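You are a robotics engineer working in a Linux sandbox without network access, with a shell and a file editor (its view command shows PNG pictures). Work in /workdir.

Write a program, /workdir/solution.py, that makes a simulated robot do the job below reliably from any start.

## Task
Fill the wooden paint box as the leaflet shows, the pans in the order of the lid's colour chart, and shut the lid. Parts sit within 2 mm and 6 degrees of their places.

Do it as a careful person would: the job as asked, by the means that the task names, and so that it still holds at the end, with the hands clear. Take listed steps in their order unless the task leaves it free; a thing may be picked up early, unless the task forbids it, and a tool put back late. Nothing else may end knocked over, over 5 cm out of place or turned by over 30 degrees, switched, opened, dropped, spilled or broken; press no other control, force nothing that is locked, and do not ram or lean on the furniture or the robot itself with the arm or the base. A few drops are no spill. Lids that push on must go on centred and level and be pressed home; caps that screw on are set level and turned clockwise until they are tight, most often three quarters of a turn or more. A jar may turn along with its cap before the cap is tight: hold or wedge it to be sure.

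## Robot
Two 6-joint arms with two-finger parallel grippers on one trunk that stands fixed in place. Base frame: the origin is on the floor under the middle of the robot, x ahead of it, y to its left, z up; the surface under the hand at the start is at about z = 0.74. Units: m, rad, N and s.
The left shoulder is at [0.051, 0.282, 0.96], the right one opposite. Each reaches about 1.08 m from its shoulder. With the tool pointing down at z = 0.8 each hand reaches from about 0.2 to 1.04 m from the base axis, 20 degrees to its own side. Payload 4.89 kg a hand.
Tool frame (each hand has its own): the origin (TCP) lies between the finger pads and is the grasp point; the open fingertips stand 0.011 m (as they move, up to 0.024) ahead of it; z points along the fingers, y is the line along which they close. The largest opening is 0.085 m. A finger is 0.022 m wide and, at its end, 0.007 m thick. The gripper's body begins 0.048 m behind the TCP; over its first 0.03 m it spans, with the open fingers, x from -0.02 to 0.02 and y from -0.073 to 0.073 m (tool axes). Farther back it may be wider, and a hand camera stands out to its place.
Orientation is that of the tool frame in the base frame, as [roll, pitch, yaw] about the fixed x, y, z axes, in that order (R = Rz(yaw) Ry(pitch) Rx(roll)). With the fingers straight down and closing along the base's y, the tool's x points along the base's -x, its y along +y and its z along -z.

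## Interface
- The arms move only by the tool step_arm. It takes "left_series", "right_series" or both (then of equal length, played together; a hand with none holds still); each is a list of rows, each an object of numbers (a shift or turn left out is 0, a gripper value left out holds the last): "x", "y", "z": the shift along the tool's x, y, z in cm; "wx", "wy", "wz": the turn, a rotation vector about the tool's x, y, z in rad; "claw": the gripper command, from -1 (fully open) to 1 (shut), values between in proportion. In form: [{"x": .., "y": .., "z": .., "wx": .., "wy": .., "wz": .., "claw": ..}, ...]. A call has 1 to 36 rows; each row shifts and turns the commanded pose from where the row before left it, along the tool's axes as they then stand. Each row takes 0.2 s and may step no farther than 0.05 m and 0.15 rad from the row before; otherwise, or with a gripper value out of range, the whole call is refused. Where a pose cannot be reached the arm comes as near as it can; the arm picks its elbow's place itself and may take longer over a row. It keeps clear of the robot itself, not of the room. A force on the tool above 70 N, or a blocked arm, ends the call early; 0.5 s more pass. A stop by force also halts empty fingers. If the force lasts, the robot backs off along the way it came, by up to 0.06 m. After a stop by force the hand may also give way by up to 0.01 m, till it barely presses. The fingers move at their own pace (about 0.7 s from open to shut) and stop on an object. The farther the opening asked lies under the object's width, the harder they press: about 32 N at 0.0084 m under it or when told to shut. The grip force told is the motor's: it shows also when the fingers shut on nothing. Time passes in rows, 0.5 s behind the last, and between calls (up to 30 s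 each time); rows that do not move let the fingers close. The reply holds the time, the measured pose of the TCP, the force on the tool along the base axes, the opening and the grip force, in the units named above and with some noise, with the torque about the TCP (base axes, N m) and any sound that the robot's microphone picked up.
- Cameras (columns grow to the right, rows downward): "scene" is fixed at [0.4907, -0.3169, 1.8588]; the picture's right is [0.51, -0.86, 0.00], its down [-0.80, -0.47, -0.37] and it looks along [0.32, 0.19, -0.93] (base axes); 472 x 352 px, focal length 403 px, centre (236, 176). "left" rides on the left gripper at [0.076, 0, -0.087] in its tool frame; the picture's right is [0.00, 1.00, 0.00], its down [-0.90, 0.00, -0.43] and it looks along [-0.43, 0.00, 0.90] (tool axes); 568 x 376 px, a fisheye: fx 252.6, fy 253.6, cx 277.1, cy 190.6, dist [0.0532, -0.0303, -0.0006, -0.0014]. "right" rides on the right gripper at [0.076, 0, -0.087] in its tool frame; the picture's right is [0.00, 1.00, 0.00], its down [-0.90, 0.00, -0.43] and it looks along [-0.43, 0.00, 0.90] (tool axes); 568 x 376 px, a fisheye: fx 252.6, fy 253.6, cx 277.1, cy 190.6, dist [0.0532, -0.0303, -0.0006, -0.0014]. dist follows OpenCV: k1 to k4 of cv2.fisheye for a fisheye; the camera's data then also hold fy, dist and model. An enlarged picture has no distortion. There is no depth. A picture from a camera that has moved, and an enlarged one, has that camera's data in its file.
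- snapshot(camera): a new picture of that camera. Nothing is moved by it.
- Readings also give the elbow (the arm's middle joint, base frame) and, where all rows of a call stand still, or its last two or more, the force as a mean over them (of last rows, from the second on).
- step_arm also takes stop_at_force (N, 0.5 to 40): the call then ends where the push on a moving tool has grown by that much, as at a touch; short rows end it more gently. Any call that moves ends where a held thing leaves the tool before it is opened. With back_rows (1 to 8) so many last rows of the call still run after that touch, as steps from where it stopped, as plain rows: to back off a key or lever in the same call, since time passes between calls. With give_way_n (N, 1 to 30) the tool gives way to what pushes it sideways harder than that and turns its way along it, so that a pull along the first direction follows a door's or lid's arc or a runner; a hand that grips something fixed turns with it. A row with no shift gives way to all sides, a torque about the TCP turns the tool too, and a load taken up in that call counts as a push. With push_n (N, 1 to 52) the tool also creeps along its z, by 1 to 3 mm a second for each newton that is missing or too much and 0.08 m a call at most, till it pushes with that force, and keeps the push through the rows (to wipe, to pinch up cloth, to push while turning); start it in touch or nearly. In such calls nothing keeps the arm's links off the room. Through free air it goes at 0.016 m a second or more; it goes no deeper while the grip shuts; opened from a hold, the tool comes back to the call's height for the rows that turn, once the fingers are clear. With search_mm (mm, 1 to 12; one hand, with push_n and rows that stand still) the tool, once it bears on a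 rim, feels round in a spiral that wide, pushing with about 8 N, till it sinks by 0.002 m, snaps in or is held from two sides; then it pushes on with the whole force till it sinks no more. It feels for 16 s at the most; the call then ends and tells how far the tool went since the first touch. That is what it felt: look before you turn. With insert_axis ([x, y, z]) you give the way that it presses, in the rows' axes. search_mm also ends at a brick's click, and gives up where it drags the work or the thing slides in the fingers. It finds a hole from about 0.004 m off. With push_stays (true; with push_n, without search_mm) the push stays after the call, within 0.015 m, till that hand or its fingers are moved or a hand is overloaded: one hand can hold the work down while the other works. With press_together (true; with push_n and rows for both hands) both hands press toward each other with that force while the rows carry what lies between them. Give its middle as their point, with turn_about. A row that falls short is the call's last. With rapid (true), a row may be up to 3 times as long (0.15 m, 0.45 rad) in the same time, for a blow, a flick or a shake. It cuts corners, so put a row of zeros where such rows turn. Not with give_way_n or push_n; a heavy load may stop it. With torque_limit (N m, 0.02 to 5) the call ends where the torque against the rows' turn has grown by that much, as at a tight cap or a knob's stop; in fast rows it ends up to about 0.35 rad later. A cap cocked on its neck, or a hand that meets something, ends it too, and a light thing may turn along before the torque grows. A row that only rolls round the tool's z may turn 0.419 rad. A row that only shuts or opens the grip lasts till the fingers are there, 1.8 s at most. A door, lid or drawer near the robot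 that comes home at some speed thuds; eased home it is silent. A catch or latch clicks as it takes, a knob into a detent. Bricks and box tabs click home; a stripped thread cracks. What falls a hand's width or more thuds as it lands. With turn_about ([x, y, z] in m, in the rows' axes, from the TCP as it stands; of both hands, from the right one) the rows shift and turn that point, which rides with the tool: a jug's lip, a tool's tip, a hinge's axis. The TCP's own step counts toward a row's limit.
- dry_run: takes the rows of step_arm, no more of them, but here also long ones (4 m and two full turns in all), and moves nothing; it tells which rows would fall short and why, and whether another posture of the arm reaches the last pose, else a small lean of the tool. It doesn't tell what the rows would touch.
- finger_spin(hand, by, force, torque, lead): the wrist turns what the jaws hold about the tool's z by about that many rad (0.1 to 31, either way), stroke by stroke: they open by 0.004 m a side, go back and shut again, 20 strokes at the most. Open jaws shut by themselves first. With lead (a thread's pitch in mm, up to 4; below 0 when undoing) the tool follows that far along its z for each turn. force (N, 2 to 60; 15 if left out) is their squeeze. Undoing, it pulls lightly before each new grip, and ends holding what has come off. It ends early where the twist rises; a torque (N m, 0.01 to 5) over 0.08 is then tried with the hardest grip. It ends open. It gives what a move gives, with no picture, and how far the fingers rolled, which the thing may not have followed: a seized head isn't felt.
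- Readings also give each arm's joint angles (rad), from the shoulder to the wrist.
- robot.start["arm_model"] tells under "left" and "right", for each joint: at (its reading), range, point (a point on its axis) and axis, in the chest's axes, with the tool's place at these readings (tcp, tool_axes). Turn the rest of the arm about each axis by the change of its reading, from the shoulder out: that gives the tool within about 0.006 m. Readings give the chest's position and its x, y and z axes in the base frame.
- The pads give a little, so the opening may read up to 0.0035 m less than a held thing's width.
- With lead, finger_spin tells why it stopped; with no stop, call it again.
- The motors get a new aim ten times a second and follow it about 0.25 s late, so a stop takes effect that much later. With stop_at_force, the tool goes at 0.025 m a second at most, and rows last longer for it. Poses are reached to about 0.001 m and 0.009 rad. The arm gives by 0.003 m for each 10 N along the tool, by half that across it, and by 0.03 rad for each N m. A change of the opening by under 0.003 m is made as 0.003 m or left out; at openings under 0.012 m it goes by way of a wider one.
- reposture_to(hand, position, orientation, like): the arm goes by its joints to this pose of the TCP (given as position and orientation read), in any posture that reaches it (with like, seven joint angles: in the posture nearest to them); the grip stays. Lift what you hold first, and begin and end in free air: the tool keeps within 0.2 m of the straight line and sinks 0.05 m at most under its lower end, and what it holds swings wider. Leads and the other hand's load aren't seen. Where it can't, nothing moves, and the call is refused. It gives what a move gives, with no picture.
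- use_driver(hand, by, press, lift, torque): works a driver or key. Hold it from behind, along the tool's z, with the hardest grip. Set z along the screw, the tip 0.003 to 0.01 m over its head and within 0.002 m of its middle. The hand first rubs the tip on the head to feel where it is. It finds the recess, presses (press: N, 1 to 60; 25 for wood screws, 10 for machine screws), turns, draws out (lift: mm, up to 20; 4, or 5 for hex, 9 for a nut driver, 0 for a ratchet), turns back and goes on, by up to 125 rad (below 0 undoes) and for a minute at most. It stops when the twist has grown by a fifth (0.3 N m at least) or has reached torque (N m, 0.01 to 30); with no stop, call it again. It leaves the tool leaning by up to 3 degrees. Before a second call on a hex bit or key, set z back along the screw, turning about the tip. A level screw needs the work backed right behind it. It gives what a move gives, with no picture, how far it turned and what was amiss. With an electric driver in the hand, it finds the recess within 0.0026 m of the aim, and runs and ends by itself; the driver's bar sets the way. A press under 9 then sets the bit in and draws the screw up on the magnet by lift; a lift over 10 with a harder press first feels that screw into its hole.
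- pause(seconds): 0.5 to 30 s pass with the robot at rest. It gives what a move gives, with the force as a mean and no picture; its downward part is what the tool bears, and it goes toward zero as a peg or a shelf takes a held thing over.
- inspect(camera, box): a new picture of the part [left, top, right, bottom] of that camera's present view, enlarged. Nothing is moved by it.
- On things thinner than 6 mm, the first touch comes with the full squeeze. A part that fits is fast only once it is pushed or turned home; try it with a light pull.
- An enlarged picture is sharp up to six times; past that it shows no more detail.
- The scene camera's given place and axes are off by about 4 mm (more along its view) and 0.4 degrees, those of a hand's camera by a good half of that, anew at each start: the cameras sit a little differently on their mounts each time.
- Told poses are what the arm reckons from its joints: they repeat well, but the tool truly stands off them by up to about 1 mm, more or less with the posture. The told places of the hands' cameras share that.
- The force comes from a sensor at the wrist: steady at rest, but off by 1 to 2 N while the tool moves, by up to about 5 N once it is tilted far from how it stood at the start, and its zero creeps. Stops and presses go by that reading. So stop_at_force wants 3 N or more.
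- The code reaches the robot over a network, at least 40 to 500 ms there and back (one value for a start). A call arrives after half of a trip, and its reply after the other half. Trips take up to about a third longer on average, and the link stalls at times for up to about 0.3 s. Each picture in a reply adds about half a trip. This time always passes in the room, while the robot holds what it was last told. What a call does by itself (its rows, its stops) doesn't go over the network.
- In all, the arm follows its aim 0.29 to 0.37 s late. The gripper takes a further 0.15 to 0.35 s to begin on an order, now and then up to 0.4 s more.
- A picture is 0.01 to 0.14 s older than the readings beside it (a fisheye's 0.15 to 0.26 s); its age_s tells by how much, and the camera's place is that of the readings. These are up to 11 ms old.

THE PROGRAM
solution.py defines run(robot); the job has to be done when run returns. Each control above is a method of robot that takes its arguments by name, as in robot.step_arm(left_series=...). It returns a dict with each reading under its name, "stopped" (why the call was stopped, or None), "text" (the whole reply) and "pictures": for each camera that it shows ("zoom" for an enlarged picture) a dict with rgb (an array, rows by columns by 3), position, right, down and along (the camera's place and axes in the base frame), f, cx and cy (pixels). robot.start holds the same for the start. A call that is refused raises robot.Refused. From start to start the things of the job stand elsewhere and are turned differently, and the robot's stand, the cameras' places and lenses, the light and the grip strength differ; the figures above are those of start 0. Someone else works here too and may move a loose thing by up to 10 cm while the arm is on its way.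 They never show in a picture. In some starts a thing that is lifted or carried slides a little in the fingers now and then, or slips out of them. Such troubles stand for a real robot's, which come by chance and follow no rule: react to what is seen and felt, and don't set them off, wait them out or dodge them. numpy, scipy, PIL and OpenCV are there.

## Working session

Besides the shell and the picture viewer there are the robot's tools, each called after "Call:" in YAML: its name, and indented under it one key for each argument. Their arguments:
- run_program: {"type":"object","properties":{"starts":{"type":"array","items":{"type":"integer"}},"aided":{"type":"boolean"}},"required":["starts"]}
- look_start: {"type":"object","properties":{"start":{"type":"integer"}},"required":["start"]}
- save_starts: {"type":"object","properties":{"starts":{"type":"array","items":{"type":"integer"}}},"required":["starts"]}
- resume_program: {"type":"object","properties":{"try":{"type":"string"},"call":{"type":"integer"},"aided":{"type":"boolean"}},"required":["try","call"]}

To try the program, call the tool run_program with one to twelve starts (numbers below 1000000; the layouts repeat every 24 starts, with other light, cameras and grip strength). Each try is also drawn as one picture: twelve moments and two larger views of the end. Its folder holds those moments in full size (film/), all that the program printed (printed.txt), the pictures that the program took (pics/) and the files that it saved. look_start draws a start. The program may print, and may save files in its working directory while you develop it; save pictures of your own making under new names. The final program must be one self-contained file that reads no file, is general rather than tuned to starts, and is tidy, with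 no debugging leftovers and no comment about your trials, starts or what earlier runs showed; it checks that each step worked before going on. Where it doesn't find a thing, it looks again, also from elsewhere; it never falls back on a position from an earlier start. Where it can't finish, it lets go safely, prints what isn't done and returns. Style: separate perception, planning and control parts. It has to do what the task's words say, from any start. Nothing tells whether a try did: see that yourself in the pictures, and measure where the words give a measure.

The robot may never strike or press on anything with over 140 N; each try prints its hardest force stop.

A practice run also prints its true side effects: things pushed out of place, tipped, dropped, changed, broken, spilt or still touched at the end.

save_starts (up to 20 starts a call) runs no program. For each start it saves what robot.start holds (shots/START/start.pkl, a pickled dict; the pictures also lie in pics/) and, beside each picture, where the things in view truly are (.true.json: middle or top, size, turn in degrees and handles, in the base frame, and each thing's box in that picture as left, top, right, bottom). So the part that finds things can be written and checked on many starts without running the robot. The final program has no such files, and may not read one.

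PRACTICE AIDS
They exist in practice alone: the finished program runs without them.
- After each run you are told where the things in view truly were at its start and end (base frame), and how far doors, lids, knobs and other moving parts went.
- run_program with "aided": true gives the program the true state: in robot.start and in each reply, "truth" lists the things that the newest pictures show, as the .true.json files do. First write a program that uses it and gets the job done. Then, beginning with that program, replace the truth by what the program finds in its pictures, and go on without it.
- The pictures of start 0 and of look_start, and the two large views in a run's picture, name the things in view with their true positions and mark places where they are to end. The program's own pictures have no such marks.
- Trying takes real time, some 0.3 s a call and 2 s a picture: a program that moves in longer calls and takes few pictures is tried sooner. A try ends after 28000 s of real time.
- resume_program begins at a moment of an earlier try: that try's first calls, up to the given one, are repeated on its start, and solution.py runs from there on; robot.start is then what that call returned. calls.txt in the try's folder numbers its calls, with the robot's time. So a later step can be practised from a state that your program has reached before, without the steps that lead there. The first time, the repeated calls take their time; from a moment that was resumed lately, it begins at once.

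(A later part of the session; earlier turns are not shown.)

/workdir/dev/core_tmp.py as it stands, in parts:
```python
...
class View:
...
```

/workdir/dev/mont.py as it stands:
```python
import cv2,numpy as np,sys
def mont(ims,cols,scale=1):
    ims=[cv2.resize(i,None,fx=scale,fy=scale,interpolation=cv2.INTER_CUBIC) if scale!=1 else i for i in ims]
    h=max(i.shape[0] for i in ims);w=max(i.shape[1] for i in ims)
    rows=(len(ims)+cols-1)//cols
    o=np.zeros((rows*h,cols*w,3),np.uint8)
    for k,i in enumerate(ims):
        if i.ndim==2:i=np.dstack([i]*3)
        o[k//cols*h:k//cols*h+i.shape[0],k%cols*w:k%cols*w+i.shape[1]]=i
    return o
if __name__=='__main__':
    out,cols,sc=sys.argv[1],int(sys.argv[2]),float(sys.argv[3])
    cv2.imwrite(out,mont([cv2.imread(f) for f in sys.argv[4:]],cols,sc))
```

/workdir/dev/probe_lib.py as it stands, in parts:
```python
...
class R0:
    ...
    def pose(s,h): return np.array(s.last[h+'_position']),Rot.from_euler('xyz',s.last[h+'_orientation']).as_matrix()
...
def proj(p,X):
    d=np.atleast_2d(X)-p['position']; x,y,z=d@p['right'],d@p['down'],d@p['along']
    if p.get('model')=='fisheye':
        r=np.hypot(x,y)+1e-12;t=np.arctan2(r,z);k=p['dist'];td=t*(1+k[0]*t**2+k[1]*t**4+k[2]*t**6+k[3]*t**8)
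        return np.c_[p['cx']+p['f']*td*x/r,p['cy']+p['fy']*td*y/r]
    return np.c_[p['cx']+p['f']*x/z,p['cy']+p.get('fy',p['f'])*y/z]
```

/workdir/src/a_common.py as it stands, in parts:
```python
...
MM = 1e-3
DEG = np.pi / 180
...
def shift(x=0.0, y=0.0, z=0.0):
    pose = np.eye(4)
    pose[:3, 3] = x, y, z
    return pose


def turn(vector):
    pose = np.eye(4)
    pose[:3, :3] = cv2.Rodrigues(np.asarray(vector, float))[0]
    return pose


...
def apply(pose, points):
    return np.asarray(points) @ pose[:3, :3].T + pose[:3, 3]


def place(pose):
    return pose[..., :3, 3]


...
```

Call:
run_program:
  starts: [7]
  aided: true

```text
start 7: the program ran to its end; ended at 57 s after 44 calls; force stops 0; side effects: none; picture: runs/008_start7/film.png
truly, at the start (base frame, m): wooden paint box middle [0.78, 0.008, 0.751], turned 0.0 degrees; large green pan middle [0.853, -0.129, 0.748], turned -48.0 degrees; large red pan middle [0.771, 0.209, 0.748], turned 36.0 degrees; large blue pan middle [0.829, 0.272, 0.748], turned 40.0 degrees; large yellow pan middle [0.943, -0.009, 0.748], turned -92.0 degrees; large black pan middle [0.933, 0.146, 0.748], turned -103.0 degrees; large pink pan middle [0.576, 0.219, 0.748], turned -101.0 degrees; large brown pan middle [0.623, -0.119, 0.748], turned -91.0 degrees; large teal pan middle [0.696, -0.202, 0.748], turned 144.0 degrees; large orange pan middle [0.824, -0.334, 0.748], turned 31.0 degrees; large purple pan middle [0.852, -0.439, 0.748], turned -47.0 degrees; steel water cup middle [0.695, -0.34, 0.751], turned -59.0 degrees; white wax block middle [0.847, -0.223, 0.747], turned 10.0 degrees; travel brush middle [0.942, -0.268, 0.747], turned 157.0 degrees; paint box lid middle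 [0.781, 0.153, 0.824], turned to 125.0 degrees (shut 0.0, open 125.0)
truly, at the end (base frame, m): wooden paint box middle [0.78, 0.008, 0.751], turned 0.0 degrees; large green pan middle [0.853, -0.129, 0.748], turned -48.0 degrees; large red pan middle [0.771, 0.209, 0.748], turned 36.0 degrees; large blue pan middle [0.829, 0.272, 0.748], turned 40.0 degrees; large yellow pan middle [0.943, -0.009, 0.748], turned -92.0 degrees; large black pan middle [0.933, 0.146, 0.748], turned -103.0 degrees; large pink pan middle [0.576, 0.219, 0.748], turned -101.0 degrees; large brown pan middle [0.623, -0.119, 0.748], turned -91.0 degrees; large teal pan middle [0.696, -0.202, 0.748], turned 144.0 degrees; large orange pan middle [0.824, -0.334, 0.748], turned 31.0 degrees; large purple pan middle [0.852, -0.439, 0.748], turned -47.0 degrees; steel water cup middle [0.864, 0.053, 0.761], turned -58.0 degrees; white wax block middle [0.863, -0.007, 0.764], turned -1.0 degrees; travel brush middle [0.942, -0.268, 0.747], turned 157.0 degrees; paint box leaflet middle [1.101, -0.308, 0.873], turned -91.0 degrees; paint box lid middle [0.781, 0.153, 0.824], turned to 125.0 degrees (shut 0.0, open 125.0)
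truly, parts that move: paint box lid turns from 0 (shut) to 125 (open) degrees: 125 at the start, 125 to 125 on the way, 125 at the end
29.0 [0.8447, -0.2233, 0.7713] 0.024 27.1  None
35.3 [0.8605, -0.0063, 0.788] 0.024 27.5 stopped in row 13 (right hand) None
37.3 [0.8605, -0.0063, 0.788] 0.0319 0.1  None
{'name': 'white wax block', 'centre': [0.863, -0.007, 0.764], 'size': [0.042, 0.024, 0.014], 'yaw': -1.0, 'tilt': 0, 'foot_top_z': [0.757, 0.771]}
44.3 [0.6924, -0.3395, 0.777] 0.0437 32.7  None
51.8 [0.8611, 0.054, 0.787] 0.0437 33.3  None
53.5 [0.8611, 0.0541, 0.787] 0.0524 0.1  None
{'name': 'steel water cup', 'centre': [0.864, 0.053, 0.761], 'size': [0.044, 0.044, 0.022], 'yaw': -58.0, 'tilt': 0, 'foot_top_z': [0.75, 0.772]}
```

```bash
cd /workdir; python3 - <<'E'
import sys;sys.path.insert(0,'dev')
import pickle,cv2
from mont import mont
L=pickle.load(open('runs/008_start7/log.pkl','rb'))
cv2.imwrite('view/a.png',mont([l['pic']['rgb'][...,::-1] for l in L if l['tag'] in('close','held','placed','brush')]+[L[6]['pic']['rgb'][...,::-1]],4,0.85))
E
```

```text
(no output)
```

View /workdir/view/a.png

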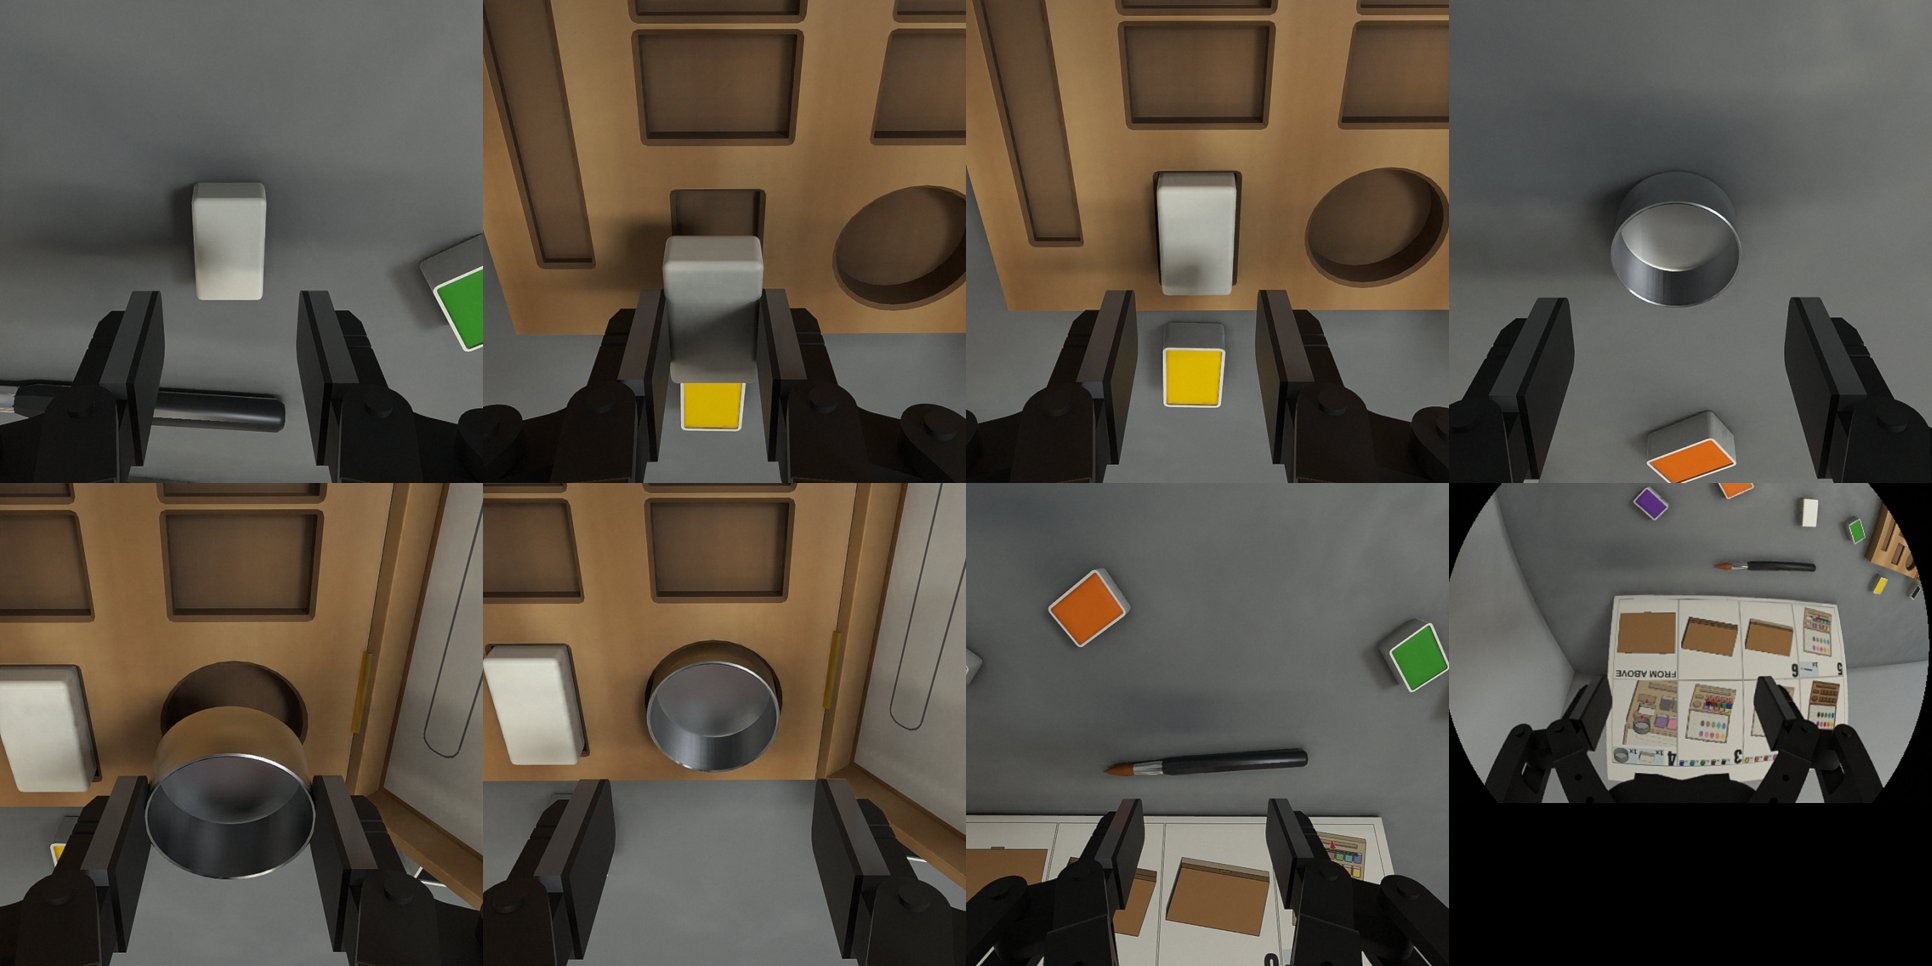

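```bash
cd /workdir; cat > dev/m5.py <<'E'
exec(open('dev/core_tmp.py').read())
import pickle,sys;sys.path.insert(0,'dev')
from mont import mont
from probe_lib import proj
def ortho(v,F,xr,yr,res,grid=10):
    gx,gy=np.meshgrid(np.arange(*xr,res)*MM,np.arange(yr[1],yr[0],-res)*MM)
    uv=v.project(apply(F,np.dstack([gx,gy,0*gx]))).astype(np.float32)
    im=cv2.remap(v.p['rgb'][...,::-1].copy(),uv[...,0],uv[...,1],cv2.INTER_CUBIC)
    for x in range(xr[0],xr[1],grid):
        for y in range(yr[0],yr[1],grid): cv2.circle(im,(int((x-xr[0])/res),int((yr[1]-y)/res)),2 if x%(5*grid)==0 and y%(5*grid)==0 else 1,(0,0,255) if x==0 or y==0 else(255,255,0),-1)
    return im
L=[l for l in pickle.load(open('runs/004_start15/log.pkl','rb')) if 'dist' not in l['pic']]
L2=[l for l in pickle.load(open('runs/004_start15/log.pkl','rb')) if 'dist' in l['pic']]
class FV(View):
    def project(s,P):
        p=dict(s.p,position=place(s.pose),right=s.pose[:3,0],down=s.pose[:3,1],along=s.pose[:3,2]);return proj(p,P.reshape(-1,3)).reshape(*P.shape[:-1],2)
fix=shift(.0023,.00215,-.00095)@turn(np.array([-.14,.02,.06])*DEG);B=shift(.69853,-.1119,.762)@turn(Z*12.74*DEG)
lid=B@shift(0,.085,0)@turn(-X*125*DEG)@shift(0,-.085,0)
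a=ortho(FV(L2[0]['pic'],fix),lid@shift(0,0,.0125),(-130,130),(-100,100),.4)
b=ortho(FV(L2[4]['pic'],fix),lid@shift(0,0,.0125),(-130,130),(-100,100),.4)
c=ortho(FV(L2[0]['pic'],fix),lid@shift(0,-.085,0)@turn(X*np.pi/2),(-130,130),(-10,30),.4)
c=np.vstack([c,ortho(FV(L2[0]['pic'],fix),lid,(-130,130),(-100,-50),.4)])
l=[l for l in pickle.load(open('runs/008_start7/log.pkl','rb')) if l['tag']=='brush'][0]
d=ortho(View(l['pic']),shift(.942,-.268,.747)@turn(-Z*86*DEG),(-100,100),(-20,20),260/650*200/260)
c=np.vstack([c,d[:,:650]])
cv2.imwrite('view/a.png',mont([a,b,c],3))
import json
ims=[]
for i,(x,y,yaw) in ((20,(1.092,-.333,-82)),(21,(1.037,-.362,-89)),(7,(1.101,-.308,-91))):
    v=View(pickle.load(open(f'shots/{i}/start.pkl','rb'))['pictures']['scene']);F=shift(x,y,.74)@turn(Z*yaw*DEG)
    im=cv2.resize(v.p['rgb'][...,::-1],None,fx=3,fy=3,interpolation=cv2.INTER_CUBIC)
    U=v.project(apply(F,[[s*.21,yy,z] for s in(-1,1) for yy,z in((-.0965,0),(.0965,0),(0,.265),(.02,.265),(.04,.265),(.06,.265))]))*3+1
    for u in U: cv2.circle(im,(int(u[0]),int(u[1])),2,(0,0,255),-1)
    m=U.mean(0).astype(int);ims.append(im[max(0,m[1]-150):m[1]+290,max(0,m[0]-250):m[0]+250])
cv2.imwrite('view/a.png',mont([a,b,c]+ims,3))
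E
python3 dev/m5.py
```

```text
(no output)
```

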